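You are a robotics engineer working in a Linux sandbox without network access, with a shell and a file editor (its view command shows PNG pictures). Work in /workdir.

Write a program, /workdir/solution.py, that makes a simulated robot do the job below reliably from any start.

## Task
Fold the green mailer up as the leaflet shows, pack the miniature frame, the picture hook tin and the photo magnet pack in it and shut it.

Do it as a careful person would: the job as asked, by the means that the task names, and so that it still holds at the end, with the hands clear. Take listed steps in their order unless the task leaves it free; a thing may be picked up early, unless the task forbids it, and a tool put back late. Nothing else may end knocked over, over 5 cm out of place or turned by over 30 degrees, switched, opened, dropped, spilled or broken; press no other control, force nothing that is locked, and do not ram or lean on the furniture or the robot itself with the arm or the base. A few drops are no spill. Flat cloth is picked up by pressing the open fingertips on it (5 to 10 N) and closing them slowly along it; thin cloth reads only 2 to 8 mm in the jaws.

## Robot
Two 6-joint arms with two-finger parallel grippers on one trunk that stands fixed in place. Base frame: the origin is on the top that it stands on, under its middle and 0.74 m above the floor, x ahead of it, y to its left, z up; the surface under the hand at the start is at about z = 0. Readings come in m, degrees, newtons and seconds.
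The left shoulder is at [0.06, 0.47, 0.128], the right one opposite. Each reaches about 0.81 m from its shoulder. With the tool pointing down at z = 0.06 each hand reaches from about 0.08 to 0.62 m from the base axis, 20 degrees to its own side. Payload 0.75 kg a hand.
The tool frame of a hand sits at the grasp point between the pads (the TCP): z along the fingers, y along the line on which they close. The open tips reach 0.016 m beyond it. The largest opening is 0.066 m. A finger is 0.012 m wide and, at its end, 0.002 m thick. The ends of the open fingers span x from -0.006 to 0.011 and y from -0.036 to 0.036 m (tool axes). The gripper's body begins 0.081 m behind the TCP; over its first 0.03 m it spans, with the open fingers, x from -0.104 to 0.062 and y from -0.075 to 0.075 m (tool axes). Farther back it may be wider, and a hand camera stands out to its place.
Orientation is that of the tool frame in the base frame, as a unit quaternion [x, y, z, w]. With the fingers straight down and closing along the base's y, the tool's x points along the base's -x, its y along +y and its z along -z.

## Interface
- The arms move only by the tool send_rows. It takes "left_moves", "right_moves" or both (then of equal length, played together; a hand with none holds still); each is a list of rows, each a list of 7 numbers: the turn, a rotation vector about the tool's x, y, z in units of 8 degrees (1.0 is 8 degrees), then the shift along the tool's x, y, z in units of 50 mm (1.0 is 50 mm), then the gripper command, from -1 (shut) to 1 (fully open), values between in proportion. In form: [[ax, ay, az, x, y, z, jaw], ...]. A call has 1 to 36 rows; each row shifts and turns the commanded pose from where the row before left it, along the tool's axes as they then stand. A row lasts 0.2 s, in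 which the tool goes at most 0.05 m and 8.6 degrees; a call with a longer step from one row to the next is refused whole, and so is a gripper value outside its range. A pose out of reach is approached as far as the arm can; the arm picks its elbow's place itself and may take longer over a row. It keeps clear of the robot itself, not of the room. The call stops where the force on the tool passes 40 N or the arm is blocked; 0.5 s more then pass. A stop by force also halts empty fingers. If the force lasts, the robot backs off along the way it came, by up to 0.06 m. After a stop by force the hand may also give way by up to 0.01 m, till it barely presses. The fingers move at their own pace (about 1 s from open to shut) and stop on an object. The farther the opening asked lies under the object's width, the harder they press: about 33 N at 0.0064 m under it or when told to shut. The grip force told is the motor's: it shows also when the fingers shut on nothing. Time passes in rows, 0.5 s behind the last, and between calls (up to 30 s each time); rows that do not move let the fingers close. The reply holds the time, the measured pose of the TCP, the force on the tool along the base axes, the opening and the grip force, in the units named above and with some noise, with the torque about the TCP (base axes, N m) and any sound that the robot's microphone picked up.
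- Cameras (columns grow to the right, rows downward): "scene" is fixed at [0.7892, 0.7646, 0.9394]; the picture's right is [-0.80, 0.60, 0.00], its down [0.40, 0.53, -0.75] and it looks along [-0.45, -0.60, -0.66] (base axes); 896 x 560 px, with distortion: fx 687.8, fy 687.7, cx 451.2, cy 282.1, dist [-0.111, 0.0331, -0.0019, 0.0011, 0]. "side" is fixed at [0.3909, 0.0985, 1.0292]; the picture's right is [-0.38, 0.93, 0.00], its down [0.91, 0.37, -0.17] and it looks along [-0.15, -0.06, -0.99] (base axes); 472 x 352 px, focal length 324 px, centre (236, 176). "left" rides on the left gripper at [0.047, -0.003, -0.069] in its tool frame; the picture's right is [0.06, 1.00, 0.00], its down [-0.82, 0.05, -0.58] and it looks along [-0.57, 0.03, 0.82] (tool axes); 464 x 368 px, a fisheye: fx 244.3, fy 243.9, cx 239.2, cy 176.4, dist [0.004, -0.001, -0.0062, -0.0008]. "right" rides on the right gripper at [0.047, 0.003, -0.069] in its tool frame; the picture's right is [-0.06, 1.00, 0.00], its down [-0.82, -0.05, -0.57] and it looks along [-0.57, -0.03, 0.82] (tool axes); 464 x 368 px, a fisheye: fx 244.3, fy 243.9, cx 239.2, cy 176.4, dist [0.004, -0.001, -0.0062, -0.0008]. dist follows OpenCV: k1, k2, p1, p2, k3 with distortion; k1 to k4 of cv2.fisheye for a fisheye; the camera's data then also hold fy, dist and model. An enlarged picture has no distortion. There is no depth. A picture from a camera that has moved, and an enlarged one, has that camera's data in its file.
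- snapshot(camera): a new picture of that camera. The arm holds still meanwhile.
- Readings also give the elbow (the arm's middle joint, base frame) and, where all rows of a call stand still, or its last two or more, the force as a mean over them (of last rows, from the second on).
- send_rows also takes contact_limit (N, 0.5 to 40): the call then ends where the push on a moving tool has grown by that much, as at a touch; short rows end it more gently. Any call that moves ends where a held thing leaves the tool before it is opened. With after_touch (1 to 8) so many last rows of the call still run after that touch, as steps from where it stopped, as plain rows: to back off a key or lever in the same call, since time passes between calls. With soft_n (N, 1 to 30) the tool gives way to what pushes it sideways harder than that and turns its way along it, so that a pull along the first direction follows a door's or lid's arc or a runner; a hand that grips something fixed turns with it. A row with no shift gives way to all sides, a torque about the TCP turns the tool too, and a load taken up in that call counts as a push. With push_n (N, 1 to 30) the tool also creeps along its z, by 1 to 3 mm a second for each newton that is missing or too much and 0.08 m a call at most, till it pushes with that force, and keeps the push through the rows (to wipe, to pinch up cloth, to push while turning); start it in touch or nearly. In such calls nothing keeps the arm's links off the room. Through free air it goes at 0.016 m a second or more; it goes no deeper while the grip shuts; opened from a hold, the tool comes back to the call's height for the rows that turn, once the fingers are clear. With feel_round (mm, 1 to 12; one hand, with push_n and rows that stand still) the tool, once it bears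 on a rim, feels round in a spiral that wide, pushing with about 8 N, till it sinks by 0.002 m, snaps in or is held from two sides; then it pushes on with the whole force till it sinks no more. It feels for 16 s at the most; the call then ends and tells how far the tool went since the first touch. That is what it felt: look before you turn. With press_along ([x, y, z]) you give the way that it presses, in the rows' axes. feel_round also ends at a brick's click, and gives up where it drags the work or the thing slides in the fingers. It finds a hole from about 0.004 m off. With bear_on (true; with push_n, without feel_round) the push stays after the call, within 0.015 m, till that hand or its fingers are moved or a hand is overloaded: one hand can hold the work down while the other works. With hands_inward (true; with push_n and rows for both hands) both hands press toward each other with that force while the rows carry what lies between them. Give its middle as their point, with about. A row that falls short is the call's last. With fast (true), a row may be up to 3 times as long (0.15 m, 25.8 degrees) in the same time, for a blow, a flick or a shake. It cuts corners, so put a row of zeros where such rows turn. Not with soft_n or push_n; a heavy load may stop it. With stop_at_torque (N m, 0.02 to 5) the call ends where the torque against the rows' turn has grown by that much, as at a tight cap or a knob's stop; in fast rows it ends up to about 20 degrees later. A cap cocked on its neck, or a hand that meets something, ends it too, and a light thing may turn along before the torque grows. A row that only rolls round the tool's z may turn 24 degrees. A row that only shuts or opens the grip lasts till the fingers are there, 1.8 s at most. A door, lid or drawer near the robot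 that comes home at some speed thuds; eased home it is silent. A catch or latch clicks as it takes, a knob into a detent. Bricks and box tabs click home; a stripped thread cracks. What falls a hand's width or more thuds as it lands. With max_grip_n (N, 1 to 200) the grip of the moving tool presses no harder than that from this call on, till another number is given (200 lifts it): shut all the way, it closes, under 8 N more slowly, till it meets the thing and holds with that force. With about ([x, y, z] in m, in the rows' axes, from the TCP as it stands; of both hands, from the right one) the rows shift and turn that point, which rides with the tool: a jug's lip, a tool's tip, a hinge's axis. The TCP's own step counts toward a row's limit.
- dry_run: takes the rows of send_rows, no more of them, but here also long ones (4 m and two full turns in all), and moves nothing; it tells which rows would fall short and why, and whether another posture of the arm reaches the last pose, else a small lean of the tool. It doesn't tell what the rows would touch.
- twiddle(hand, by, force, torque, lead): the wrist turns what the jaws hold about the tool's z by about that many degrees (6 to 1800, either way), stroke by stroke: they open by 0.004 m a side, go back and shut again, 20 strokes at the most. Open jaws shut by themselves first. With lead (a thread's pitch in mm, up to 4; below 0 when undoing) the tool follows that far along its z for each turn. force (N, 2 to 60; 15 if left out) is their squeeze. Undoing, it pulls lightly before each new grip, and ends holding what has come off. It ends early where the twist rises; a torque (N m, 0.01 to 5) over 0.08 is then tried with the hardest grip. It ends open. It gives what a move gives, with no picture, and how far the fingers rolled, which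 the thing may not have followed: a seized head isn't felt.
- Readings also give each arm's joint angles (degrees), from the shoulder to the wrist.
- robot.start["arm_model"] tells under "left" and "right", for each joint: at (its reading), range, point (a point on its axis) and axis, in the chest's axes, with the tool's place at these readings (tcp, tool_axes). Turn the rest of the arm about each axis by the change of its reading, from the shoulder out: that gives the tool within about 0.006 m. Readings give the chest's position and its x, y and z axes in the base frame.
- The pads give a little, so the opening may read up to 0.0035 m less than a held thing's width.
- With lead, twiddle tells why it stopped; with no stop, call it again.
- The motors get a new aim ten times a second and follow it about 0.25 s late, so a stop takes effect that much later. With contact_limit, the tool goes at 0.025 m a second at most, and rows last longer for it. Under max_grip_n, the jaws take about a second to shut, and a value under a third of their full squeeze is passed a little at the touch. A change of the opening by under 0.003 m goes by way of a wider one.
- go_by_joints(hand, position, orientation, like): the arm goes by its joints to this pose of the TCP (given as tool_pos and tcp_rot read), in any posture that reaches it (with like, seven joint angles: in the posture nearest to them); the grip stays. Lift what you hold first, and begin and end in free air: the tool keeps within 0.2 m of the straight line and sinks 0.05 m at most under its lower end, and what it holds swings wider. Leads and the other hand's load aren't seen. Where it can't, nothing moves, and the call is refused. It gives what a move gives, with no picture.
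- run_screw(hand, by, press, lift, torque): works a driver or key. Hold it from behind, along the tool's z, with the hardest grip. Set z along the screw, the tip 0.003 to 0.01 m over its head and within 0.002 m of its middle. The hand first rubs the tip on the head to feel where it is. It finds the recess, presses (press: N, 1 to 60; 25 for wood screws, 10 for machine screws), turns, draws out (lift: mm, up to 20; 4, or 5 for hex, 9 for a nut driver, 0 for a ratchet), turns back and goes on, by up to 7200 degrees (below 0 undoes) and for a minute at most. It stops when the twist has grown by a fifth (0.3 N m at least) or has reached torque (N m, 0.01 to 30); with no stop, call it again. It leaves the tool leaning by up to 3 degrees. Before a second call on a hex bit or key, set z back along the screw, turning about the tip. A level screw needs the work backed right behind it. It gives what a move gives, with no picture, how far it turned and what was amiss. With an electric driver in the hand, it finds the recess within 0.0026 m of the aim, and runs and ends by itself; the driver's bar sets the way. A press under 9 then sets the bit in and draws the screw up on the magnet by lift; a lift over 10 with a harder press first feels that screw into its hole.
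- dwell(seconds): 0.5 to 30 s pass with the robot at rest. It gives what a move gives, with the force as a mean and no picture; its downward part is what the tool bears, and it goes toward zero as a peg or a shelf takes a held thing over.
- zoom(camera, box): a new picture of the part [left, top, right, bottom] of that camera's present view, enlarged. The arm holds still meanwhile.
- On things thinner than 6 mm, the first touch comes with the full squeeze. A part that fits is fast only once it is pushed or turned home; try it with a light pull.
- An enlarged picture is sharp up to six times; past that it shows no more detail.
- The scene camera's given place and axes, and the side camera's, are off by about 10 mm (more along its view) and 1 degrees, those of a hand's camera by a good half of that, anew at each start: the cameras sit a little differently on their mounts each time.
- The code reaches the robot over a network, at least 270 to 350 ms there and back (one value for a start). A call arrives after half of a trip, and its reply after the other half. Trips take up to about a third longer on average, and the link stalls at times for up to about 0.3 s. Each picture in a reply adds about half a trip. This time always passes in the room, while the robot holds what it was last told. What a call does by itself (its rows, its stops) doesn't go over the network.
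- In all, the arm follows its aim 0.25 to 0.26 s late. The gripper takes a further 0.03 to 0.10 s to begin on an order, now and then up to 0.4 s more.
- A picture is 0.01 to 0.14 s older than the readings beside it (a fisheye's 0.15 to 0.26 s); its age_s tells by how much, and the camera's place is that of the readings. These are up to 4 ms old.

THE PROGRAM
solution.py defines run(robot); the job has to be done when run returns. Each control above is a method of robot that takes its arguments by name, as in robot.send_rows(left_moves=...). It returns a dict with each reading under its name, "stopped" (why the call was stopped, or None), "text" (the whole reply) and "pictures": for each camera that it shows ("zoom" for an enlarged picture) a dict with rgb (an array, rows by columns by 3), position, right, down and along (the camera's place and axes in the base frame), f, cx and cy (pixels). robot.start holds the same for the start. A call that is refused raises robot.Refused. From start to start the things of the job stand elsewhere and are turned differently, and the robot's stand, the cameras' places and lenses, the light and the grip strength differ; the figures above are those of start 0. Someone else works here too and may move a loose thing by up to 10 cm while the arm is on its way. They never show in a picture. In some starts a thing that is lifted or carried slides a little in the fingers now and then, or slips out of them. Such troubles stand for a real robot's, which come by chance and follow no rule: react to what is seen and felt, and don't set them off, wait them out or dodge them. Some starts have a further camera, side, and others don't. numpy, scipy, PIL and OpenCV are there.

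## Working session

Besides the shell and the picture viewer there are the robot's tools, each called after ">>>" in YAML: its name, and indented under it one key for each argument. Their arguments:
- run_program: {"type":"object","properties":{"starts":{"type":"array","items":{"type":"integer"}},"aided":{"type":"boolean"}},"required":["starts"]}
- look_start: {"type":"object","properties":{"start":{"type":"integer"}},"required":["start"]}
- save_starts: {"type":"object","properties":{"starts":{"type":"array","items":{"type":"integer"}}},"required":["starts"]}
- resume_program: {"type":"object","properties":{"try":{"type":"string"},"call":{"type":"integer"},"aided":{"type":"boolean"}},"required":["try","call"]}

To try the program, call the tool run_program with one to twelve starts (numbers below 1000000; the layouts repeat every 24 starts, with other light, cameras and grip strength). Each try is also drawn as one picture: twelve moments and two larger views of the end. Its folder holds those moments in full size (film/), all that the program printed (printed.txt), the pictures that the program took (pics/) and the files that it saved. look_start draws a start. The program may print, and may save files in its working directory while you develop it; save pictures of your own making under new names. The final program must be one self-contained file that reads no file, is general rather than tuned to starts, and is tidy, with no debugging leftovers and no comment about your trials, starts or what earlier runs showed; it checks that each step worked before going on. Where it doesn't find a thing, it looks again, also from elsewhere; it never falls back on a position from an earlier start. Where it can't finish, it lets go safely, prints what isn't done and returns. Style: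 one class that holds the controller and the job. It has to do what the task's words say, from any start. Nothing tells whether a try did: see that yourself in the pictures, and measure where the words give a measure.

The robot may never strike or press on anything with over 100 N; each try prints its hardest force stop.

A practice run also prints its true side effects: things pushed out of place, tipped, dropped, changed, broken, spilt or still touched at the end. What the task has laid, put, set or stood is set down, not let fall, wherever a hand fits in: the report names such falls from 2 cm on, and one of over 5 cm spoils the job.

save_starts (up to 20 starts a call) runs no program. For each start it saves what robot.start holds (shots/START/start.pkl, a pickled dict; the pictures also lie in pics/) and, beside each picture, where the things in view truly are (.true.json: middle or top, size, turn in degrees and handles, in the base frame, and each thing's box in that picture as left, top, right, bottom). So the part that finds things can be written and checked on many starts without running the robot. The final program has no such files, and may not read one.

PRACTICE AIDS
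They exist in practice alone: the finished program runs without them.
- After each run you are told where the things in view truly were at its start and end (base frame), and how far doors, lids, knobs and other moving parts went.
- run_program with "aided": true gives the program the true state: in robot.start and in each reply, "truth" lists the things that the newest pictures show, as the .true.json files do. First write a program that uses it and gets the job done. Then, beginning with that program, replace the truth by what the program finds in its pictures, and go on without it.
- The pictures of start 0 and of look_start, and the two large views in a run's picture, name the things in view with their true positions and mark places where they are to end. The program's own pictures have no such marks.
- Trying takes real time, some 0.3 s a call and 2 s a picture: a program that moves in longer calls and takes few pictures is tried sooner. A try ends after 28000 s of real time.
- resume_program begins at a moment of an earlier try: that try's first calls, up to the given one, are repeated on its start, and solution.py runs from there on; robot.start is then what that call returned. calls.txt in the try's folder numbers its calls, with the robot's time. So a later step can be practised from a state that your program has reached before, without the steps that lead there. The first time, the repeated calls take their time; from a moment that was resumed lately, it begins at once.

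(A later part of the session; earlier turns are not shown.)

>>> run_program:
  starts: [2,4,7,10,16,5,14,0]
  aided: true

```text
start 2: the program ran to its end; ended at 463 s after 272 calls; force stops 1, the hardest at 40 N; side effects: gift mailer is still touched; gift mailer right inner is still touched; gift mailer lid is still touched; picture: runs/070_start2/film.png
truly, at the start (base frame, m): green mailer middle [0.241, -0.077, 0.002], turned 94.0 degrees; miniature frame middle [0.311, 0.467, 0.013], turned -179.0 degrees; green mailer inside top [0.237, -0.077, 0.003], turned 94.0 degrees; picture hook tin middle [0.312, 0.382, 0.013], turned -179.0 degrees; photo magnet pack middle [0.313, 0.297, 0.013], turned -179.0 degrees; green mailer left inner wall middle [0.257, -0.282, 0.002], turned to 0.0 degrees (shut 90.0, open 0.0); gift tray middle [0.312, 0.382, 0.006], turned -179.0 degrees; green mailer left wall top middle [0.254, -0.244, 0.002], turned to 0.0 degrees (shut 90.0, open 0.0); green mailer left front ear middle [0.34, -0.185, 0.002], turned to -0.0 degrees (shut 90.0, open 0.0); green mailer left outer wall middle [0.251, -0.206, 0.002], turned to -0.0 degrees (shut 90.0, open 0.0); green mailer left back ear middle [0.159, -0.199, 0.002], turned to 0.0 degrees (shut 90.0, open 0.0)
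truly, at the end (base frame, m): green mailer middle [0.314, -0.14, 0.002], turned 59.0 degrees; miniature frame middle [0.311, 0.467, 0.013], turned -179.0 degrees; green mailer inside top [0.311, -0.138, 0.003], turned 59.0 degrees; picture hook tin middle [0.312, 0.382, 0.013], turned -179.0 degrees; photo magnet pack middle [0.313, 0.297, 0.013], turned -179.0 degrees; green mailer right inner wall middle [0.397, -0.001, 0.09], turned to 7.4 degrees (shut 90.0, open 0.0); green mailer back wall middle [0.264, -0.11, 0.037], turned to 86.4 degrees (shut 90.0, open 0.0); green mailer right wall top middle [0.388, -0.016, 0.056], turned to 9.9 degrees (shut 90.0, open 0.0); green mailer front wall middle [0.362, -0.168, 0.037], turned to 91.8 degrees (shut 90.0, open 0.0); green mailer right lid wing middle [0.313, -0.013, 0.127], turned to -0.4 degrees (shut 90.0, open 0.0); green mailer left outer wall middle [0.248, -0.251, 0.002], turned to 0.0 degrees (shut 90.0, open 0.0); green mailer left back ear middle [0.196, -0.2, 0.035], turned to -31.2 degrees (shut 90.0, open 0.0); green mailer right outer wall middle [0.374, -0.039, 0.027], turned to 46.4 degrees (shut 90.0, open 0.0); green mailer left front ear middle [0.318, -0.271, 0.036], turned to -34.9 degrees (shut 90.0, open 0.0); green mailer right front ear middle [0.386, -0.078, 0.035], turned to 89.8 degrees (shut 90.0, open 0.0); green mailer right back ear middle [0.331, -0.046, 0.037], turned to 91.5 degrees (shut 90.0, open 0.0)
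truly, parts that move: green mailer left inner wall turns from 90 (shut) to 0 (open) degrees: 0 at the start, 0 to 0.5 on the way, 0.3 at the end; green mailer left wall top turns from 90 (shut) to 0 (open) degrees: 0 at the start, -0.4 to 0.7 on the way, 0.5 at the end; green mailer left front ear turns from 90 (shut) to 0 (open) degrees: -0 at the start, -73 to -0 on the way, -34.9 at the end; green mailer left outer wall turns from 90 (shut) to 0 (open) degrees: -0 at the start, -0 to 0.4 on the way, 0 at the end; green mailer left back ear turns from 90 (shut) to 0 (open) degrees: 0 at the start, -68.3 to 0.2 on the way, -31.2 at the end; green mailer right inner wall turns from 90 (shut) to 0 (open) degrees: 0 at the start, -0.1 to 10 on the way, 7.4 at the end; green mailer left lid wing turns from 90 (shut) to 0 (open) degrees: 0 at the start, -0.9 to 0.2 on the way, -0.8 at the end; green mailer right wall top turns from 90 (shut) to 0 (open) degrees: 0 at the start, 0 to 12.8 on the way, 9.9 at the end

start 4: the program ran to its end; ended at 570 s after 357 calls; force stops 2, the hardest at 40 N; side effects: none; picture: runs/070_start4/film.png
truly, at the start (base frame, m): green mailer middle [0.32, -0.036, 0.002], turned 77.0 degrees; miniature frame middle [0.004, 0.314, 0.013], turned -93.0 degrees; green mailer inside top [0.316, -0.035, 0.003], turned 77.0 degrees; picture hook tin middle [0.089, 0.31, 0.013], turned -93.0 degrees; photo magnet pack middle [0.174, 0.306, 0.013], turned -93.0 degrees; green mailer left inner wall middle [0.274, -0.237, 0.002], turned to 0.0 degrees (shut 90.0, open 0.0); green mailer left wall top middle [0.283, -0.199, 0.002], turned to 0.0 degrees (shut 90.0, open 0.0); green mailer left front ear middle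 [0.383, -0.168, 0.002], turned to -0.0 degrees (shut 90.0, open 0.0); green mailer left outer wall middle [0.291, -0.161, 0.002], turned to -0.0 degrees (shut 90.0, open 0.0); gift tray middle [0.089, 0.31, 0.006], turned -93.0 degrees; green mailer right inner wall middle [0.366, 0.165, 0.002], turned to 0.0 degrees (shut 90.0, open 0.0); green mailer left back ear middle [0.206, -0.128, 0.002], turned to 0.0 degrees (shut 90.0, open 0.0); green mailer right wall top middle [0.357, 0.128, 0.002], turned to 0.0 degrees (shut 90.0, open 0.0)
truly, at the end (base frame, m): green mailer middle [0.32, -0.146, 0.002], turned 63.0 degrees; miniature frame middle [0.004, 0.314, 0.013], turned -93.0 degrees; green mailer inside top [0.317, -0.144, 0.003], turned 63.0 degrees; picture hook tin middle [0.089, 0.31, 0.013], turned -93.0 degrees; photo magnet pack middle [0.174, 0.306, 0.013], turned -93.0 degrees; green mailer left front ear middle [0.334, -0.277, 0.035], turned to -32.8 degrees (shut 90.0, open 0.0); green mailer left lid wing middle [0.219, -0.216, 0.127], turned to 0.1 degrees (shut 90.0, open 0.0); green mailer left inner wall middle [0.228, -0.33, 0.002], turned to 0.2 degrees (shut 90.0, open 0.0); green mailer left wall top middle [0.245, -0.296, 0.002], turned to 0.1 degrees (shut 90.0, open 0.0); green mailer left outer wall middle [0.262, -0.261, 0.002], turned to 0.0 degrees (shut 90.0, open 0.0); green mailer tuck flap middle [0.265, -0.118, 0.214], turned to 0.0 degrees (shut 90.0, open 0.0); green mailer left back ear middle [0.207, -0.212, 0.035], turned to -35.4 degrees (shut 90.0, open 0.0); green mailer lid middle [0.267, -0.119, 0.127], turned to -0.6 degrees (shut 90.0, open 0.0); green mailer front wall middle [0.372, -0.171, 0.037], turned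 to 88.6 degrees (shut 90.0, open 0.0); gift tray middle [0.089, 0.31, 0.006], turned -93.0 degrees; green mailer back wall middle [0.269, -0.12, 0.037], turned to 88.9 degrees (shut 90.0, open 0.0)
truly, parts that move: green mailer left inner wall turns from 90 (shut) to 0 (open) degrees: 0 at the start, 0 to 0.8 on the way, 0.2 at the end; green mailer left wall top turns from 90 (shut) to 0 (open) degrees: 0 at the start, -0.5 to 1 on the way, 0.1 at the end; green mailer left front ear turns from 90 (shut) to 0 (open) degrees: -0 at the start, -68.1 to -0 on the way, -32.8 at the end; green mailer left outer wall turns from 90 (shut) to 0 (open) degrees: -0 at the start, -0.8 to 0.4 on the way, 0 at the end; green mailer right inner wall turns from 90 (shut) to 0 (open) degrees: 0 at the start, 0 to 11.9 on the way, 9.1 at the end; green mailer left back ear turns from 90 (shut) to 0 (open) degrees: 0 at the start, -64.6 to 0.3 on the way, -35.4 at the end; green mailer right wall top turns from 90 (shut) to 0 (open) degrees: 0 at the start, -0.1 to 17 on the way, 13.4 at the end; green mailer right back ear turns from 90 (shut) to 0 (open) degrees: 0 at the start, -59.7 to 172 on the way, 92 at the end

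start 7: the program ran to its end; ended at 893 s after 523 calls; force stops 1, the hardest at 40 N; side effects: none; picture: runs/070_start7/film.png
truly, at the start (base frame, m): green mailer middle [0.318, -0.109, 0.002], turned 83.0 degrees; miniature frame middle [0.247, 0.238, 0.013], turned 6.0 degrees; green mailer inside top [0.314, -0.108, 0.003], turned 83.0 degrees; picture hook tin middle [0.238, 0.322, 0.013], turned 6.0 degrees; photo magnet pack middle [0.229, 0.407, 0.013], turned 6.0 degrees; green mailer right outer wall middle [0.335, 0.019, 0.002], turned to -0.0 degrees (shut 90.0, open 0.0); green mailer right back ear middle [0.243, 0.017, 0.002], turned to 0.0 degrees (shut 90.0, open 0.0); green mailer right wall top middle [0.34, 0.057, 0.002], turned to 0.0 degrees (shut 90.0, open 0.0); green mailer right inner wall middle [0.345, 0.095, 0.002], turned to 0.0 degrees (shut 90.0, open 0.0); green mailer back wall middle [0.227, -0.097, 0.002], turned to -0.0 degrees (shut 90.0, open 0.0); green mailer right front ear middle [0.423, -0.007, 0.002], turned to -0.0 degrees (shut 90.0, open 0.0); green mailer right lid wing middle [0.151, 0.022, 0.002], turned to 0.0 degrees (shut 90.0, open 0.0); green mailer front wall middle [0.409, -0.121, 0.002], turned to 0.0 degrees (shut 90.0, open 0.0); green mailer lid middle [0.137, -0.085, 0.002], turned to -0.0 degrees (shut 90.0, open 0.0); green mailer left back ear middle [0.213, -0.211, 0.002], turned to 0.0 degrees (shut 90.0, open 0.0); green mailer left outer wall middle [0.301, -0.237, 0.002], turned to -0.0 degrees (shut 90.0, open 0.0)
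truly, at the end (base frame, m): green mailer middle [0.287, 0.011, 0.002], turned 92.0 degrees; miniature frame middle [0.277, 0.011, 0.011], turned 2.0 degrees; green mailer inside top [0.283, 0.011, 0.003], turned 92.0 degrees; picture hook tin middle [0.278, 0.01, 0.027], turned 47.0 degrees; photo magnet pack middle [0.278, 0.014, 0.043], turned 3.0 degrees; gift tray middle [0.238, 0.322, 0.006], turned 6.0 degrees; green mailer right wall top middle [0.284, 0.102, 0.073], turned to 84.0 degrees (shut 90.0, open 0.0); green mailer right outer wall middle [0.284, 0.105, 0.037], turned to 89.6 degrees (shut 90.0, open 0.0); green mailer right front ear middle [0.318, 0.102, 0.037], turned to 89.5 degrees (shut 90.0, open 0.0); green mailer right inner wall middle [0.284, 0.098, 0.038], turned to 95.4 degrees (shut 90.0, open 0.0); green mailer right lid wing middle [0.283, 0.094, 0.044], turned to 89.2 degrees (shut 90.0, open 0.0); green mailer left wall top middle [0.289, -0.079, 0.073], turned to 82.9 degrees (shut 90.0, open 0.0); green mailer left outer wall middle [0.289, -0.082, 0.037], turned to 89.7 degrees (shut 90.0, open 0.0); green mailer left front ear middle [0.323, -0.078, 0.037], turned to 89.5 degrees (shut 90.0, open 0.0); green mailer left inner wall middle [0.289, -0.075, 0.038], turned to 96.5 degrees (shut 90.0, open 0.0); green mailer left back ear middle [0.259, -0.08, 0.035], turned to 89.5 degrees (shut 90.0, open 0.0)
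truly, parts that move: green mailer right outer wall turns from 90 (shut) to 0 (open) degrees: -0 at the start, -0 to 90.4 on the way, 89.6 at the end; green mailer right back ear turns from 90 (shut) to 0 (open) degrees: 0 at the start, -56.8 to 172 on the way, 89.5 at the end; green mailer right wall top turns from 90 (shut) to 0 (open) degrees: 0 at the start, -0.1 to 97.6 on the way, 84 at the end; green mailer right inner wall turns from 90 (shut) to 0 (open) degrees: 0 at the start, -0.1 to 109.4 on the way, 95.4 at the end; green mailer back wall turns from 90 (shut) to 0 (open) degrees: -0 at the start, -0 to 157.1 on the way, 91.1 at the end; green mailer right front ear turns from 90 (shut) to 0 (open) degrees: -0 at the start, -74.2 to 172 on the way, 89.5 at the end; green mailer right lid wing turns from 90 (shut) to 0 (open) degrees: 0 at the start, -19.4 to 172 on the way, 89.2 at the end; green mailer front wall turns from 90 (shut) to 0 (open) degrees: 0 at the start, 0 to 161.7 on the way, 85.9 at the end

start 10: the program ran to its end; ended at 482 s after 281 calls; force stops 0; side effects: gift mailer is still touched; gift mailer right inner is still touched; picture: runs/070_start10/film.png
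truly, at the start (base frame, m): green mailer middle [0.249, -0.027, 0.002], turned 60.0 degrees; miniature frame middle [0.193, 0.323, 0.013], turned 110.0 degrees; green mailer inside top [0.246, -0.025, 0.003], turned 60.0 degrees; picture hook tin middle [0.113, 0.295, 0.013], turned 110.0 degrees; photo magnet pack middle [0.033, 0.266, 0.013], turned 110.0 degrees; green mailer right outer wall middle [0.313, 0.085, 0.002], turned to -0.0 degrees (shut 90.0, open 0.0); green mailer front wall middle [0.329, -0.072, 0.002], turned to 0.0 degrees (shut 90.0, open 0.0); green mailer right front ear middle [0.385, 0.028, 0.002], turned to -0.0 degrees (shut 90.0, open 0.0); green mailer back wall middle [0.169, 0.018, 0.002], turned to -0.0 degrees (shut 90.0, open 0.0); green mailer right wall top middle [0.332, 0.119, 0.002], turned to 0.0 degrees (shut 90.0, open 0.0); green mailer right back ear middle [0.227, 0.118, 0.002], turned to 0.0 degrees (shut 90.0, open 0.0); green mailer right inner wall middle [0.351, 0.152, 0.002], turned to 0.0 degrees (shut 90.0, open 0.0); green mailer left outer wall middle [0.186, -0.139, 0.002], turned to -0.0 degrees (shut 90.0, open 0.0); green mailer left front ear middle [0.271, -0.172, 0.002], turned to -0.0 degrees (shut 90.0, open 0.0); green mailer left back ear middle [0.114, -0.083, 0.002], turned to 0.0 degrees (shut 90.0, open 0.0); green mailer lid middle [0.091, 0.063, 0.002], turned to -0.0 degrees (shut 90.0, open 0.0)
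truly, at the end (base frame, m): green mailer middle [0.305, -0.13, 0.002], turned 69.0 degrees; miniature frame middle [0.193, 0.323, 0.013], turned 110.0 degrees; green mailer inside top [0.301, -0.129, 0.003], turned 69.0 degrees; picture hook tin middle [0.113, 0.295, 0.013], turned 110.0 degrees; photo magnet pack middle [0.033, 0.266, 0.013], turned 110.0 degrees; green mailer right outer wall middle [0.338, -0.043, 0.037], turned to 90.3 degrees (shut 90.0, open 0.0); green mailer right inner wall middle [0.336, -0.05, 0.041], turned to 119.3 degrees (shut 90.0, open 0.0); green mailer right front ear middle [0.366, -0.057, 0.035], turned to 90.0 degrees (shut 90.0, open 0.0); green mailer right back ear middle [0.302, -0.033, 0.039], turned to 89.9 degrees (shut 90.0, open 0.0); green mailer right wall top middle [0.337, -0.046, 0.074], turned to 59.1 degrees (shut 90.0, open 0.0); green mailer front wall middle [0.357, -0.15, 0.037], turned to 91.1 degrees (shut 90.0, open 0.0); green mailer back wall middle [0.247, -0.108, 0.037], turned to 81.0 degrees (shut 90.0, open 0.0); green mailer left outer wall middle [0.259, -0.251, 0.002], turned to 0.0 degrees (shut 90.0, open 0.0); green mailer left front ear middle [0.33, -0.259, 0.036], turned to -31.3 degrees (shut 90.0, open 0.0); green mailer left back ear middle [0.196, -0.209, 0.033], turned to -28.0 degrees (shut 90.0, open 0.0); green mailer left wall top middle [0.245, -0.287, 0.002], turned to 0.4 degrees (shut 90.0, open 0.0)
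truly, parts that move: green mailer right outer wall turns from 90 (shut) to 0 (open) degrees: -0 at the start, -0.3 to 90.4 on the way, 90.3 at the end; green mailer front wall turns from 90 (shut) to 0 (open) degrees: 0 at the start, 0 to 158.8 on the way, 91.1 at the end; green mailer right front ear turns from 90 (shut) to 0 (open) degrees: -0 at the start, -62.5 to 172 on the way, 90 at the end; green mailer back wall turns from 90 (shut) to 0 (open) degrees: -0 at the start, -0 to 157.6 on the way, 81 at the end; green mailer right wall top turns from 90 (shut) to 0 (open) degrees: 0 at the start, 0 to 69.2 on the way, 59.1 at the end; green mailer right back ear turns from 90 (shut) to 0 (open) degrees: 0 at the start, -58.4 to 172 on the way, 89.9 at the end; green mailer right inner wall turns from 90 (shut) to 0 (open) degrees: 0 at the start, 0 to 119.6 on the way, 119.3 at the end; green mailer left outer wall turns from 90 (shut) to 0 (open) degrees: -0 at the start, -0 to 0.7 on the way, 0 at the end

start 16: the program ran to its end; ended at 529 s after 310 calls; force stops 0; side effects: none; picture: runs/070_start16/film.png
truly, at the start (base frame, m): green mailer middle [0.246, -0.076, 0.002], turned 67.0 degrees; miniature frame middle [0.013, 0.308, 0.013], turned -92.0 degrees; green mailer inside top [0.243, -0.074, 0.003], turned 67.0 degrees; picture hook tin middle [0.098, 0.305, 0.013], turned -92.0 degrees; photo magnet pack middle [0.183, 0.301, 0.013], turned -92.0 degrees; green mailer left front ear middle [0.285, -0.217, 0.002], turned to -0.0 degrees (shut 90.0, open 0.0); green mailer left inner wall middle [0.166, -0.266, 0.002], turned to 0.0 degrees (shut 90.0, open 0.0); green mailer right inner wall middle [0.327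, 0.114, 0.002], turned to 0.0 degrees (shut 90.0, open 0.0); gift tray middle [0.098, 0.305, 0.006], turned -92.0 degrees; green mailer left wall top middle [0.181, -0.231, 0.002], turned to 0.0 degrees (shut 90.0, open 0.0); green mailer right wall top middle [0.312, 0.079, 0.002], turned to 0.0 degrees (shut 90.0, open 0.0); green mailer left outer wall middle [0.196, -0.195, 0.002], turned to -0.0 degrees (shut 90.0, open 0.0); green mailer right back ear middle [0.208, 0.065, 0.002], turned to 0.0 degrees (shut 90.0, open 0.0); green mailer right outer wall middle [0.297, 0.043, 0.002], turned to -0.0 degrees (shut 90.0, open 0.0); green mailer right lid wing middle [0.121, 0.095, 0.002], turned to 0.0 degrees (shut 90.0, open 0.0); green mailer front wall middle [0.331, -0.112, 0.002], turned to 0.0 degrees (shut 90.0, open 0.0)
truly, at the end (base frame, m): green mailer middle [0.312, -0.148, 0.002], turned 62.0 degrees; miniature frame middle [0.013, 0.308, 0.013], turned -92.0 degrees; green mailer inside top [0.308, -0.146, 0.003], turned 62.0 degrees; picture hook tin middle [0.098, 0.305, 0.013], turned -92.0 degrees; photo magnet pack middle [0.183, 0.301, 0.013], turned -92.0 degrees; green mailer left front ear middle [0.322, -0.279, 0.036], turned to -32.0 degrees (shut 90.0, open 0.0); green mailer left lid wing middle [0.205, -0.215, 0.127], turned to -0.0 degrees (shut 90.0, open 0.0); green mailer left inner wall middle [0.216, -0.331, 0.002], turned to 0.2 degrees (shut 90.0, open 0.0); green mailer left wall top middle [0.234, -0.297, 0.002], turned to 0.5 degrees (shut 90.0, open 0.0); green mailer left outer wall middle [0.252, -0.263, 0.002], turned to 0.0 degrees (shut 90.0, open 0.0); green mailer tuck flap middle [0.25, -0.116, 0.214], turned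 to 0.0 degrees (shut 90.0, open 0.0); green mailer left back ear middle [0.196, -0.213, 0.035], turned to -34.1 degrees (shut 90.0, open 0.0); green mailer front wall middle [0.362, -0.174, 0.037], turned to 89.9 degrees (shut 90.0, open 0.0); green mailer lid middle [0.255, -0.119, 0.127], turned to -1.0 degrees (shut 90.0, open 0.0); gift tray middle [0.098, 0.305, 0.006], turned -92.0 degrees; green mailer back wall middle [0.26, -0.121, 0.037], turned to 87.1 degrees (shut 90.0, open 0.0)
truly, parts that move: green mailer left front ear turns from 90 (shut) to 0 (open) degrees: -0 at the start, -64.6 to 0.2 on the way, -32 at the end; green mailer left inner wall turns from 90 (shut) to 0 (open) degrees: 0 at the start, 0 to 0.9 on the way, 0.2 at the end; green mailer right inner wall turns from 90 (shut) to 0 (open) degrees: 0 at the start, -0.1 to 8 on the way, 4.6 at the end; green mailer left wall top turns from 90 (shut) to 0 (open) degrees: 0 at the start, -0.3 to 0.7 on the way, 0.5 at the end; green mailer right wall top turns from 90 (shut) to 0 (open) degrees: 0 at the start, -0.2 to 8.9 on the way, 5.3 at the end; green mailer left outer wall turns from 90 (shut) to 0 (open) degrees: -0 at the start, -1.9 to 0.6 on the way, 0 at the end; green mailer right back ear turns from 90 (shut) to 0 (open) degrees: 0 at the start, -58.9 to 172 on the way, 90.7 at the end; green mailer right outer wall turns from 90 (shut) to 0 (open) degrees: -0 at the start, -0.1 to 49.6 on the way, 49 at the end

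start 5: the program ran to its end; ended at 662 s after 373 calls; force stops 0; side effects: gift mailer right dust is still touched; picture: runs/070_start5/film.png
truly, at the start (base frame, m): green mailer middle [0.156, -0.089, 0.002], turned 114.0 degrees; miniature frame middle [0.017, 0.307, 0.013], turned -94.0 degrees; green mailer inside top [0.152, -0.091, 0.003], turned 114.0 degrees; picture hook tin middle [0.102, 0.301, 0.013], turned -94.0 degrees; photo magnet pack middle [0.187, 0.295, 0.013], turned -94.0 degrees; green mailer left inner wall middle [0.24, -0.277, 0.002], turned to 0.0 degrees (shut 90.0, open 0.0); green mailer left wall top middle [0.225, -0.242, 0.002], turned to 0.0 degrees (shut 90.0, open 0.0); gift tray middle [0.102, 0.301, 0.006], turned -94.0 degrees; green mailer left outer wall middle [0.209, -0.207, 0.002], turned to -0.0 degrees (shut 90.0, open 0.0); green mailer left front ear middle [0.286, -0.157, 0.002], turned to -0.0 degrees (shut 90.0, open 0.0); green mailer left back ear middle [0.12, -0.231, 0.002], turned to 0.0 degrees (shut 90.0, open 0.0)
truly, at the end (base frame, m): green mailer middle [0.322, -0.043, 0.002], turned 55.0 degrees; miniature frame middle [0.296, 0.144, 0.008], turned -2.0 degrees; green mailer inside top [0.319, -0.041, 0.003], turned 55.0 degrees; picture hook tin middle [0.102, 0.301, 0.013], turned -94.0 degrees; photo magnet pack middle [0.187, 0.295, 0.013], turned -94.0 degrees; green mailer right lid wing middle [0.334, 0.081, 0.127], turned to 1.6 degrees (shut 90.0, open 0.0); green mailer right back ear middle [0.346, 0.05, 0.037], turned to 89.5 degrees (shut 90.0, open 0.0); green mailer right wall top middle [0.374, 0.031, 0.073], turned to 81.6 degrees (shut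 90.0, open 0.0); green mailer lid middle [0.271, -0.008, 0.127], turned to 1.5 degrees (shut 90.0, open 0.0); green mailer right outer wall middle [0.376, 0.034, 0.037], turned to 89.7 degrees (shut 90.0, open 0.0); green mailer right inner wall middle [0.372, 0.028, 0.039], turned to 97.8 degrees (shut 90.0, open 0.0); green mailer back wall middle [0.274, -0.01, 0.037], turned to 86.8 degrees (shut 90.0, open 0.0); green mailer tuck flap middle [0.269, -0.006, 0.214], turned to 0.0 degrees (shut 90.0, open 0.0); green mailer right front ear middle [0.399, 0.014, 0.035], turned to 89.5 degrees (shut 90.0, open 0.0); green mailer front wall middle [0.369, -0.075, 0.037], turned to 90.5 degrees (shut 90.0, open 0.0); green mailer left lid wing middle [0.21, -0.097, 0.127], turned to -0.7 degrees (shut 90.0, open 0.0)
truly, parts that move: green mailer left inner wall turns from 90 (shut) to 0 (open) degrees: 0 at the start, -0.4 to 109.1 on the way, 95.5 at the end; green mailer left wall top turns from 90 (shut) to 0 (open) degrees: 0 at the start, -1.1 to 98.7 on the way, 83.9 at the end; green mailer left outer wall turns from 90 (shut) to 0 (open) degrees: -0 at the start, -6 to 90.4 on the way, 89.6 at the end; green mailer left front ear turns from 90 (shut) to 0 (open) degrees: -0 at the start, -54.8 to 172 on the way, 89.5 at the end; green mailer left back ear turns from 90 (shut) to 0 (open) degrees: 0 at the start, -62.6 to 172 on the way, 89.5 at the end; green mailer left lid wing turns from 90 (shut) to 0 (open) degrees: 0 at the start, -0.9 to 0.2 on the way, -0.7 at the end; green mailer front wall turns from 90 (shut) to 0 (open) degrees: 0 at the start, 0 to 156.3 on the way, 90.5 at the end; green mailer back wall turns from 90 (shut) to 0 (open) degrees: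 -0 at the start, -0 to 157.4 on the way, 86.8 at the end

start 14: the program ran to its end; ended at 481 s after 276 calls; force stops 1, the hardest at 40 N; side effects: gift mailer is still touched; gift mailer right inner is still touched; picture: runs/070_start14/film.png
truly, at the start (base frame, m): green mailer middle [0.216, -0.095, 0.002], turned 67.0 degrees; miniature frame middle [0.035, 0.229, 0.013], turned -89.0 degrees; green mailer inside top [0.213, -0.094, 0.003], turned 67.0 degrees; picture hook tin middle [0.12, 0.23, 0.013], turned -89.0 degrees; photo magnet pack middle [0.205, 0.232, 0.013], turned -89.0 degrees; green mailer right front ear middle [0.345, -0.025, 0.002], turned to -0.0 degrees (shut 90.0, open 0.0); green mailer right outer wall middle [0.267, 0.023, 0.002], turned to -0.0 degrees (shut 90.0, open 0.0); green mailer right wall top middle [0.282, 0.059, 0.002], turned to 0.0 degrees (shut 90.0, open 0.0); green mailer front wall middle [0.301, -0.131, 0.002], turned to 0.0 degrees (shut 90.0, open 0.0); green mailer right inner wall middle [0.297, 0.094, 0.002], turned to 0.0 degrees (shut 90.0, open 0.0); green mailer right back ear middle [0.178, 0.046, 0.002], turned to 0.0 degrees (shut 90.0, open 0.0); green mailer back wall middle [0.132, -0.059, 0.002], turned to -0.0 degrees (shut 90.0, open 0.0); green mailer left front ear middle [0.255, -0.237, 0.002], turned to -0.0 degrees (shut 90.0, open 0.0); green mailer left outer wall middle [0.166, -0.214, 0.002], turned to -0.0 degrees (shut 90.0, open 0.0); green mailer right lid wing middle [0.091, 0.076, 0.002], turned to 0.0 degrees (shut 90.0, open 0.0); gift tray middle [0.12, 0.23, 0.006], turned -89.0 degrees
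truly, at the end (base frame, m): green mailer middle [0.302, -0.14, 0.002], turned 70.0 degrees; miniature frame middle [0.035, 0.229, 0.013], turned -89.0 degrees; green mailer inside top [0.298, -0.138, 0.003], turned 70.0 degrees; picture hook tin middle [0.12, 0.23, 0.013], turned -89.0 degrees; photo magnet pack middle [0.205, 0.232, 0.013], turned -89.0 degrees; green mailer right outer wall middle [0.334, -0.052, 0.037], turned to 88.9 degrees (shut 90.0, open 0.0); green mailer right inner wall middle [0.328, -0.069, 0.043], turned to 89.9 degrees (shut 90.0, open 0.0); green mailer right front ear middle [0.362, -0.066, 0.035], turned to 90.0 degrees (shut 90.0, open 0.0); green mailer right back ear middle [0.299, -0.042, 0.039], turned to 89.3 degrees (shut 90.0, open 0.0); green mailer right wall top middle [0.334, -0.054, 0.074], turned to 69.5 degrees (shut 90.0, open 0.0); green mailer back wall middle [0.244, -0.118, 0.037], turned to 81.6 degrees (shut 90.0, open 0.0); green mailer front wall middle [0.354, -0.159, 0.037], turned to 91.1 degrees (shut 90.0, open 0.0); green mailer left outer wall middle [0.257, -0.261, 0.002], turned to 0.2 degrees (shut 90.0, open 0.0); green mailer left back ear middle [0.192, -0.217, 0.033], turned to -35.4 degrees (shut 90.0, open 0.0); green mailer left front ear middle [0.33, -0.268, 0.036], turned to -36.2 degrees (shut 90.0, open 0.0); green mailer right lid wing middle [0.269, -0.012, 0.126], turned to -1.0 degrees (shut 90.0, open 0.0)
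truly, parts that move: green mailer right front ear turns from 90 (shut) to 0 (open) degrees: -0 at the start, -74.4 to 172 on the way, 90 at the end; green mailer right outer wall turns from 90 (shut) to 0 (open) degrees: -0 at the start, -1.1 to 90.4 on the way, 88.9 at the end; green mailer right wall top turns from 90 (shut) to 0 (open) degrees: 0 at the start, -0.1 to 74.4 on the way, 69.5 at the end; green mailer front wall turns from 90 (shut) to 0 (open) degrees: 0 at the start, 0 to 161.8 on the way, 91.1 at the end; green mailer right inner wall turns from 90 (shut) to 0 (open) degrees: 0 at the start, -0.1 to 93.5 on the way, 89.9 at the end; green mailer right back ear turns from 90 (shut) to 0 (open) degrees: 0 at the start, -59.3 to 165 on the way, 89.3 at the end; green mailer back wall turns from 90 (shut) to 0 (open) degrees: -0 at the start, -0 to 157.8 on the way, 81.6 at the end; green mailer left front ear turns from 90 (shut) to 0 (open) degrees: -0 at the start, -74.4 to -0 on the way, -36.2 at the end

start 0: the program ran to its end; ended at 525 s after 300 calls; force stops 0; side effects: gift mailer is still touched; gift mailer right inner is still touched; picture: runs/070_start0/film.png
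truly, at the start (base frame, m): green mailer middle [0.234, -0.135, 0.002], turned 114.0 degrees; miniature frame middle [0.125, 0.318, 0.013], turned -114.0 degrees; green mailer inside top [0.231, -0.136, 0.003], turned 114.0 degrees; picture hook tin middle [0.203, 0.284, 0.013], turned -114.0 degrees; photo magnet pack middle [0.28, 0.25, 0.013], turned -114.0 degrees; green mailer front wall middle [0.318, -0.097, 0.002], turned to 0.0 degrees (shut 90.0, open 0.0); green mailer right front ear middle [0.269, 0.008, 0.002], turned to -0.0 degrees (shut 90.0, open 0.0); green mailer left front ear middle [0.365, -0.202, 0.002], turned to -0.0 degrees (shut 90.0, open 0.0); green mailer right outer wall middle [0.181, -0.017, 0.002], turned to -0.0 degrees (shut 90.0, open 0.0); green mailer right wall top middle [0.165, 0.018, 0.002], turned to 0.0 degrees (shut 90.0, open 0.0); gift tray middle [0.203, 0.284, 0.006], turned -114.0 degrees; green mailer right inner wall middle [0.149, 0.053, 0.002], turned to 0.0 degrees (shut 90.0, open 0.0); green mailer left outer wall middle [0.288, -0.252, 0.002], turned to -0.0 degrees (shut 90.0, open 0.0); green mailer back wall middle [0.151, -0.173, 0.002], turned to -0.0 degrees (shut 90.0, open 0.0); green mailer right back ear middle [0.104, -0.067, 0.002], turned to 0.0 degrees (shut 90.0, open 0.0); green mailer left wall top middle [0.304, -0.288, 0.002], turned to 0.0 degrees (shut 90.0, open 0.0)
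truly, at the end (base frame, m): green mailer middle [0.295, -0.135, 0.002], turned 70.0 degrees; miniature frame middle [0.125, 0.318, 0.013], turned -114.0 degrees; green mailer inside top [0.291, -0.133, 0.003], turned 70.0 degrees; picture hook tin middle [0.203, 0.284, 0.013], turned -114.0 degrees; photo magnet pack middle [0.28, 0.25, 0.013], turned -114.0 degrees; green mailer right outer wall middle [0.326, -0.047, 0.037], turned to 90.0 degrees (shut 90.0, open 0.0); green mailer right inner wall middle [0.324, -0.054, 0.04], turned to 111.9 degrees (shut 90.0, open 0.0); green mailer right front ear middle [0.355, -0.061, 0.036], turned to 89.6 degrees (shut 90.0, open 0.0); green mailer right back ear middle [0.291, -0.038, 0.039], turned to 89.7 degrees (shut 90.0, open 0.0); green mailer right wall top middle [0.325, -0.05, 0.074], turned to 65.7 degrees (shut 90.0, open 0.0); green mailer back wall middle [0.237, -0.114, 0.037], turned to 82.0 degrees (shut 90.0, open 0.0); green mailer front wall middle [0.349, -0.154, 0.037], turned to 89.1 degrees (shut 90.0, open 0.0); green mailer left outer wall middle [0.251, -0.256, 0.002], turned to 0.0 degrees (shut 90.0, open 0.0); green mailer left back ear middle [0.188, -0.216, 0.034], turned to -28.1 degrees (shut 90.0, open 0.0); green mailer left front ear middle [0.319, -0.264, 0.035], turned to -21.4 degrees (shut 90.0, open 0.0); green mailer left wall top middle [0.238, -0.293, 0.002], turned to 0.6 degrees (shut 90.0, open 0.0)
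truly, parts that move: green mailer front wall turns from 90 (shut) to 0 (open) degrees: 0 at the start, 0 to 153.6 on the way, 89.1 at the end; green mailer right front ear turns from 90 (shut) to 0 (open) degrees: -0 at the start, -45.2 to 172 on the way, 89.6 at the end; green mailer left front ear turns from 90 (shut) to 0 (open) degrees: -0 at the start, -45.2 to -0 on the way, -21.4 at the end; green mailer right outer wall turns from 90 (shut) to 0 (open) degrees: -0 at the start, -0 to 90.4 on the way, 90 at the end; green mailer right wall top turns from 90 (shut) to 0 (open) degrees: 0 at the start, -0.3 to 73 on the way, 65.7 at the end; green mailer right inner wall turns from 90 (shut) to 0 (open) degrees: 0 at the start, -0.4 to 113.4 on the way, 111.9 at the end; green mailer left outer wall turns from 90 (shut) to 0 (open) degrees: -0 at the start, -1.1 to 0.4 on the way, 0 at the end; green mailer back wall turns from 90 (shut) to 0 (open) degrees: -0 at the start, -0 to 157.9 on the way, 82 at the end
```

```bash
cd /workdir; for s in 2 4 7 10 16 5 14 0; do echo "--- $s"; grep -E "TROUBLE|FAILED|DONE|STOP|REFUSED" runs/070_start$s/log.txt | cut -c1-170; done; for s in 7 4 ; do echo "--- $s"; awk '/== 5/,/== 7/' runs/070_start$s/log.txt | cut -c1-170 | head -64; done
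```

```text
--- 2
  STOP raise_back:1092 stopped in row 1 (left hand): the held thing left the tool; the commanded pose is now the measured one
  STOP fold_ear:1156 stopped in row 2 (right hand): the force on the tool passed its limit at 40 N (the readings are from after the
TROUBLE RuntimeError('the left hand cannot reach that far') ['<lambda>:1481', 'roll_side:1227', 'move:775', 'command_for:725', 'inverse:138']
FAILED RuntimeError('the left hand cannot reach that far') ['attempt:1470', 'clear_hands:1456', 'fly:806', 'move:775', 'command_for:725', 'inverse:138']
--- 4
  STOP slide:913 stopped in row 2 (right hand): the force on the tool passed its limit at 40 N (the readings are from after the
  STOP fold_ear:1151 stopped in row 12 (right hand): the force on the tool passed its limit at 40 N (the readings are from after th
TROUBLE RuntimeError('the left hand cannot reach that far') ['<lambda>:1481', 'roll_side:1227', 'move:775', 'command_for:725', 'inverse:138']
TROUBLE RuntimeError('the left hand cannot reach that far') ['<lambda>:1481', 'roll_side:1227', 'move:775', 'command_for:725', 'inverse:138']
FAILED RuntimeError('the left side: the left hand cannot reach that far') ['attempt:1472']
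--- 7
  STOP slide:913 stopped in row 2 (right hand): the force on the tool passed its limit at 40 N (the readings are from after the
  STOP roll_side:1236 stopped in row 1 (left hand): the held thing left the tool; the commanded pose is now the measured one
TROUBLE RuntimeError('the lid did not stay shut') ['shut:1432']
TROUBLE RuntimeError('the lid did not stay shut') ['shut:1432']
FAILED RuntimeError('shutting the lid: the lid did not stay shut') ['attempt:1472']
--- 10
TROUBLE RuntimeError('the tabs of a side did not click home') ['<lambda>:1481', 'roll_side:1243']
FAILED RuntimeError('the left hand cannot reach that far') ['attempt:1470', 'clear_hands:1456', 'fly:806', 'move:775', 'command_for:725', 'inverse:138']
--- 16
TROUBLE RuntimeError('the left hand cannot reach that far') ['<lambda>:1481', 'roll_side:1227', 'move:775', 'command_for:725', 'inverse:138']
TROUBLE RuntimeError('the left hand cannot reach that far') ['<lambda>:1481', 'roll_side:1227', 'move:775', 'command_for:725', 'inverse:138']
FAILED RuntimeError('the left side: the left hand cannot reach that far') ['attempt:1472']
--- 5
  REFUSED swing_wrist:829 a move was refused (it found no way there; nothing moved)
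TROUBLE RuntimeError('a move was refused (it found no way there; nothing moved)') ['<lambda>:1483', 'fold_ears:1187', 'swing_wrist:829', 'call:689']
TROUBLE RuntimeError('the left hand cannot reach that far') ['<lambda>:1485', 'pack:1321', 'fly:806', 'move:775', 'command_for:725', 'inverse:138']
FAILED RuntimeError('the left hand cannot reach that far') ['attempt:1470', 'clear_hands:1456', 'fly:806', 'move:775', 'command_for:725', 'inverse:138']
--- 14
  STOP slide:913 stopped in row 8 (right hand): the force on the tool passed its limit at 40 N (the readings are from after the
TROUBLE RuntimeError('the left hand cannot reach that far') ['<lambda>:1481', 'roll_side:1237', 'insist:797', 'move:775', 'command_for:725', 'inverse:138']
FAILED RuntimeError('the left hand cannot reach that far') ['attempt:1470', 'clear_hands:1456', 'fly:806', 'move:775', 'command_for:725', 'inverse:138']
--- 0
TROUBLE RuntimeError('the tabs of a side did not click home') ['<lambda>:1481', 'roll_side:1243']
FAILED RuntimeError('the left hand cannot reach that far') ['attempt:1470', 'clear_hands:1456', 'fly:806', 'move:775', 'command_for:725', 'inverse:138']
--- 7
== 5 the left ears
 m238 hold_for:1166 R[14,-59,140] e[-1,1,0] F[6,6,1] w0 
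 m239 press_down:846 R[8,-46,59] e[2,0,-1] F[1,1,3] w0 
 m240 press_down:847 R[6,-46,16] e[0,0,2] F[0,1,5] w0 
 m241 press_down:848 R[5,-48,6] e[-1,-2,1] F[0,0,19] w0 
L244 fold_ears:1188 sl 303/11/105 err [-4.   3.7  0.1] sd 0.5 slack [0.7]  
 m245 fold_ear:1145 L[75,182,45] e[0,2,5] F[-5,5,3] w66 
 m246 fold_ear:1147 L[73,152,31] e[-2,2,-1] F[-5,5,2] w66 
 m247 fold_ear:1148 L[23,126,29] e[7,1,-1] F[8,-6,-5] w40 fe+=19 F=96
 m248 fold_ear:1149 L[52,157,34] e[5,-1,0] F[4,-5,-5] w66 fe+=4 F=95
 m249 fold_ear:1150 L[110,157,35] e[-1,0,1] F[-6,4,1] w66 
 m250 fold_ear:1151 L[54,62,44] e[-1,-1,0] F[-5,7,3] w66 fe+=132 F=83
 m251 fold_ear:1154 L[51,61,44] e[-2,-2,0] F[6,-9,0] w7 fe+=172 F=92 box[282,-122,0]
 m252 fold_ear:1156 L[43,181,58] e[-4,1,-2] F[5,-5,-5] w66 fe+=91 box[280,-121,1]
L254 fold_ear:1158 sl 262/14/103 err [-4.1  3.8 -0.3] sd 0.6 slack [1.2] F:92(92) fe+:86(91) 
 m255 fold_ear:1145 L[-69,179,41] e[8,-1,1] F[-1,4,4] w66 
 m256 fold_ear:1147 L[-79,153,33] e[-1,3,1] F[-3,5,3] w66 
 m257 fold_ear:1148 L[-27,122,28] e[-8,-3,-2] F[-6,5,4] w40 be+=19 B=94
 m258 fold_ear:1149 L[-52,156,31] e[-2,-2,-3] F[4,-5,-6] w66 be+=1
 m259 fold_ear:1150 L[-115,157,37] e[-2,0,3] F[2,-4,-8] w66 
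 m260 fold_ear:1151 L[-61,61,42] e[-3,-2,-2] F[-3,5,4] w66 be+=138 B=84 box[281,-121,1]
 m261 fold_ear:1154 L[-54,62,43] e[0,-1,-1] F[-1,5,3] w6 be+=172 B=89
 m262 fold_ear:1156 L[-46,180,57] e[1,0,-3] F[3,-5,-6] w66 be+=91 B=92 box[281,-121,0]
L264 fold_ear:1158 sl 292/8/111 err [-4.   3.8  0.3] sd 0.6 slack [1.7] B:91(92) be+:89(91) 
 m265 fold_ears:1191 L[-4,228,169] e[-4,-2,-1] F[1,-1,-5] w66 
MARK 6 266 t 451 cpu 17 real 20:20
== 6 the left side
 m267 lift_flap:960 L[7,220,46] e[-1,-2,-4] F[0,-1,4] w66 
L269 lift_flap:962 sl 195/9/62 err [-4.   2.6  0.3] sd 0.5 slack [0.5]  
 m270 push_in:944 L[8,215,16] e[0,1,1] F[0,1,3] w66 
 m271 push_in:945 L[8,216,7] e[0,2,1] F[0,1,10] w66 
 m272 push_in:947 L[6,210,8] e[-2,0,1] F[-2,13,8] w66 
 m273 lift_flap:972 L[5,215,10] e[-3,5,-13] F[-1,0,-5] w66 
 m274 push_in:944 L[10,217,22] e[2,2,1] F[0,-1,4] w66 
 m275 push_in:945 L[9,219,14] e[1,3,1] F[-1,3,17] w66 
 m276 push_in:947 L[8,212,14] e[0,0,0] F[-5,14,3] w66 
 m277 lift_flap:974 L[5,153,115] e[-3,-3,2] F[-4,7,-1] w66 o+=40 t+=11 i+=10
L279 lift_flap:977 sl 262/21/102 err [-3.6  3.6  0.4] sd 0.6 slack [0.8] o+:39(40) t+:7(11) i+:15(10) 
 m280 roll_side:1227 L[16,61,126] e[2,2,-1] F[-4,10,-2] w66 o+=90 t+=6 i+=5
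 m281 roll_side:1228 L[12,256,127] e[-2,1,2] F[6,-6,-1] w66 t+=1 i+=1
L283 roll_side:1230 sl 200/28/114 err [-3.4  3.8  0.2] sd 0.8 slack [1.3] o+:39(90?) t+:23(1) i+:27(1) 
 m284 roll_side:1231 L[19,93,104] e[5,4,0] F[-5,9,2] w66 t+=23 i+=14
 m285 roll_side:1232 L[19,73,69] e[5,1,1] F[-4,8,1] w66 t+=75
 m286 roll_side:1233 L[20,73,66] e[6,-6,24] F[-7,16,18] w66 t+=76 i+=16 box[281,-122,0]
 m287 roll_side:1234 L[19,83,17] e[5,1,-1] F[-4,10,0] w30 t+=98 i+=64 box[282,-122,0]
  STOP roll_side:1236 stopped in row 1 (left hand): the held thing left the tool; the commanded pose is now the measured one
 m288 roll_side:1236 L[17,82,18] e[0,0,0] F[1,-2,1] w27 be+=90 box[281,-121,1]
 m289 roll_side:1237 L[18,90,20] e[4,0,3] F[0,0,5] w9 t+=71 i+=109 box[282,-123,0]
  TEXT heard: click, click
 m290 roll_side:1241 L[18,90,16] e[4,0,5] F[2,-1,23] w9 t+=82 i+=98
 m291 roll_side:1245 L[16,91,6] e[2,1,-10] F[-4,9,0] w10 box[281,-122,0]
 m292 roll_side:1246 L[16,91,6] e[2,1,-10] F[2,-4,4] w8 box[281,-122,1]
 m293 let_go:1259 R[5,-49,7] e[-1,-2,0] F[-5,-5,2] w0 
 m294 let_go:1260 R[30,-222,148] e[0,-2,-2] F[7,2,1] w0 
MARK 7 294 t 499 cpu 19 real 20:22
== 7 moving the box
--- 4
== 5 the left ears
 m259 hold_for:1166 R[15,-58,139] e[0,2,-1] F[6,5,1] w0 
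 m260 press_down:846 R[6,-48,60] e[0,-2,0] F[1,1,3] w0 
 m261 press_down:847 R[7,-46,14] e[1,0,0] F[0,1,3] w0 
 m262 press_down:848 R[7,-49,5] e[1,-3,0] F[-4,-4,22] w0 
L265 fold_ears:1188 sl 318/7/102 err [-5.3  0.4 -0.5] sd 0.5 slack [1.3]  
 m266 fold_ear:1145 L[74,182,43] e[-2,2,3] F[-4,5,4] w66 
 m267 fold_ear:1147 L[75,152,31] e[-1,2,-1] F[-5,6,4] w66 
 m268 fold_ear:1148 L[22,126,29] e[5,1,-1] F[6,-6,-5] w40 fe+=23
 m269 fold_ear:1149 L[50,158,35] e[2,0,1] F[6,-6,-6] w66 fe+=4
 m270 fold_ear:1150 L[115,158,35] e[3,1,1] F[-7,4,3] w66 
 m271 fold_ear:1151 L[52,62,43] e[-4,-1,-1] F[-5,7,2] w66 fe+=125 F=80
 m272 fold_ear:1154 L[51,62,43] e[-2,-1,-1] F[9,-11,-1] w7 fe+=172 F=93 box[283,-120,0]
 m273 fold_ear:1156 L[43,179,59] e[-4,-1,-1] F[7,-6,-5] w66 fe+=91 box[282,-119,1]
L275 fold_ear:1158 sl 322/8/107 err [-5.1  1.  -0. ] sd 0.5 slack [0.9] F:92(92) fe+:89(91) 
 m276 fold_ear:1145 L[-75,181,39] e[3,1,-1] F[-2,4,5] w66 
 m277 fold_ear:1147 L[-77,151,33] e[1,1,1] F[-3,6,3] w66 
 m278 fold_ear:1148 L[-24,122,27] e[-5,-3,-3] F[-4,5,4] w40 be+=22 B=96
 m279 fold_ear:1149 L[-50,156,31] e[0,-2,-3] F[4,-5,-7] w66 be+=5
 m280 fold_ear:1150 L[-115,160,33] e[-1,3,-1] F[2,-5,-6] w66 
  STOP fold_ear:1151 stopped in row 12 (right hand): the force on the tool passed its limit at 40 N (the readings are from after th
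 m281 fold_ear:1151 L[-60,90,27] e[0,0,0] F[3,-6,-6] w66 be+=10 box[304,-131,-8]
 m282 fold_ear:1154 L[-54,65,48] e[-1,2,4] F[-4,6,4] w4 be+=5
 m283 fold_ear:1156 L[-44,183,62] e[3,3,2] F[3,-5,-7] w66 box[305,-131,-9]
L285 fold_ear:1158 sl 340/20/166 err [-5.3 -0.3  0.1] sd 0.4 slack [2.1] B:96(97) be+:5(5) 
 m286 fold_ear:1145 L[-76,177,45] e[-2,-3,5] F[-5,4,4] w66 
 m287 fold_ear:1147 L[-75,151,30] e[-1,1,-2] F[-4,4,3] w66 
 m288 fold_ear:1148 L[-25,123,30] e[-9,-2,0] F[-10,7,5] w40 be+=20
 m289 fold_ear:1149 L[-43,158,33] e[3,0,-1] F[7,-3,-7] w66 be+=5
 m290 fold_ear:1150 L[-113,156,35] e[-3,-1,1] F[5,-4,-8] w66 
 m291 fold_ear:1151 L[-63,60,42] e[-10,-3,-2] F[-4,5,4] w66 B=94 F=92 box[325,-145,-26]
 m292 fold_ear:1154 L[-55,64,41] e[-1,1,-3] F[-4,5,1] w4 
 m293 fold_ear:1156 L[-46,181,58] e[1,1,-2] F[7,-4,-6] w66 lid=-2 box[325,-144,-26]
L295 fold_ear:1158 sl 315/11/133 err [-4.5 -1.   0.5] sd 0.4 slack [1.9] B:93(93) be+:6(5) 
 m296 fold_ear:1145 L[-76,178,41] e[0,-2,1] F[2,1,2] w66 
 m297 fold_ear:1147 L[-78,151,29] e[-2,1,-3] F[-2,1,-3] w66 
 m298 fold_ear:1148 L[-19,122,34] e[-2,-3,4] F[-11,3,3] w40 be+=36
 m299 fold_ear:1149 L[-45,159,38] e[2,1,4] F[10,-2,-6] w66 be+=5
 m300 fold_ear:1150 L[-113,155,35] e[-1,-2,1] F[8,-1,-6] w66 box[324,-144,-26]
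 m301 fold_ear:1151 L[-61,61,42] e[-5,-2,-2] F[-7,4,3] w66 be+=137 B=84 box[325,-144,-26]
 m302 fold_ear:1154 L[-56,66,42] e[-3,3,-2] F[-8,4,4] w6 be+=172 B=92 box[324,-143,-26]
 m303 fold_ear:1156 L[-45,183,60] e[2,3,0] F[10,-1,-7] w65 be+=92 box[324,-142,-27]
L305 fold_ear:1158 sl 168/10/97 err [-3.8 -1.   0.5] sd 0.5 slack [1.9] B:91(92) be+:87(92) 
 m306 fold_ears:1191 L[-3,226,170] e[-3,-4,0] F[-11,1,-3] w65 
MARK 6 307 t 494 cpu 20 real 20:22
== 6 the left side
 m308 lift_flap:960 L[7,223,46] e[-1,1,-5] F[1,0,4] w65 
L310 lift_flap:962 sl 134/9/63 err [-4.  -1.   0.3] sd 0.5 slack [1.5]  
 m311 push_in:944 L[10,214,12] e[2,0,-2] F[-2,0,3] w65 
 m312 push_in:945 L[9,215,8] e[1,1,2] F[-4,1,12] w65 
 m313 push_in:947 L[9,211,10] e[1,1,2] F[-12,17,5] w66 box[324,-141,-27]
 m314 lift_flap:972 L[8,211,14] e[0,2,-10] F[-12,4,0] w65 box[323,-141,-27]
 m315 push_in:944 L[10,217,17] e[2,2,-4] F[3,-1,2] w65 
 m316 push_in:945 L[10,217,15] e[2,2,1] F[-4,2,14] w65 
 m317 push_in:947 L[12,213,17] e[4,2,2] F[-13,15,6] w66 
 m318 lift_flap:974 L[0,137,115] e[-8,-20,2] F[-15,5,-2] w65 t+=5
L320 lift_flap:977 sl 238/26/148 err [-4.1 -0.5  0.3] sd 0.5 slack [1.2] o+:0(-0) t+:0(5) i+:7(0?) 
 m321 lift_flap:980 L[6,224,50] e[-2,2,0] F[1,0,3] w65 i+=3 box[323,-140,-27]
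L323 lift_flap:962 sl 138/10/66 err [-4.4 -1.7  0.2] sd 0.5 slack [0.5] o+:2(-0) t+:0(5) i+:5(3) 
 m324 lift_flap:968 L[12,223,16] e[4,1,-2] F[0,1,5] w65 
 m325 lift_flap:969 L[10,199,18] e[2,-9,0] F[-11,7,2] w66 i+=8 t+=11 box[323,-141,-27]
 m326 lift_flap:974 L[5,140,117] e[-3,-16,3] F[-15,7,-2] w66 i+=12 t+=17 o+=43 box[322,-140,-27]
L328 lift_flap:977 sl 163/16/87 err [-2.9 -0.3  0.3] sd 0.6 slack [0.7] o+:43(43) t+:11(17) i+:16(12) 
TROUBLE RuntimeError('the left hand cannot reach that far') ['<lambda>:1481', 'roll_side:1227', 'move:775', 'command_for:725', 'inverse:138']
```

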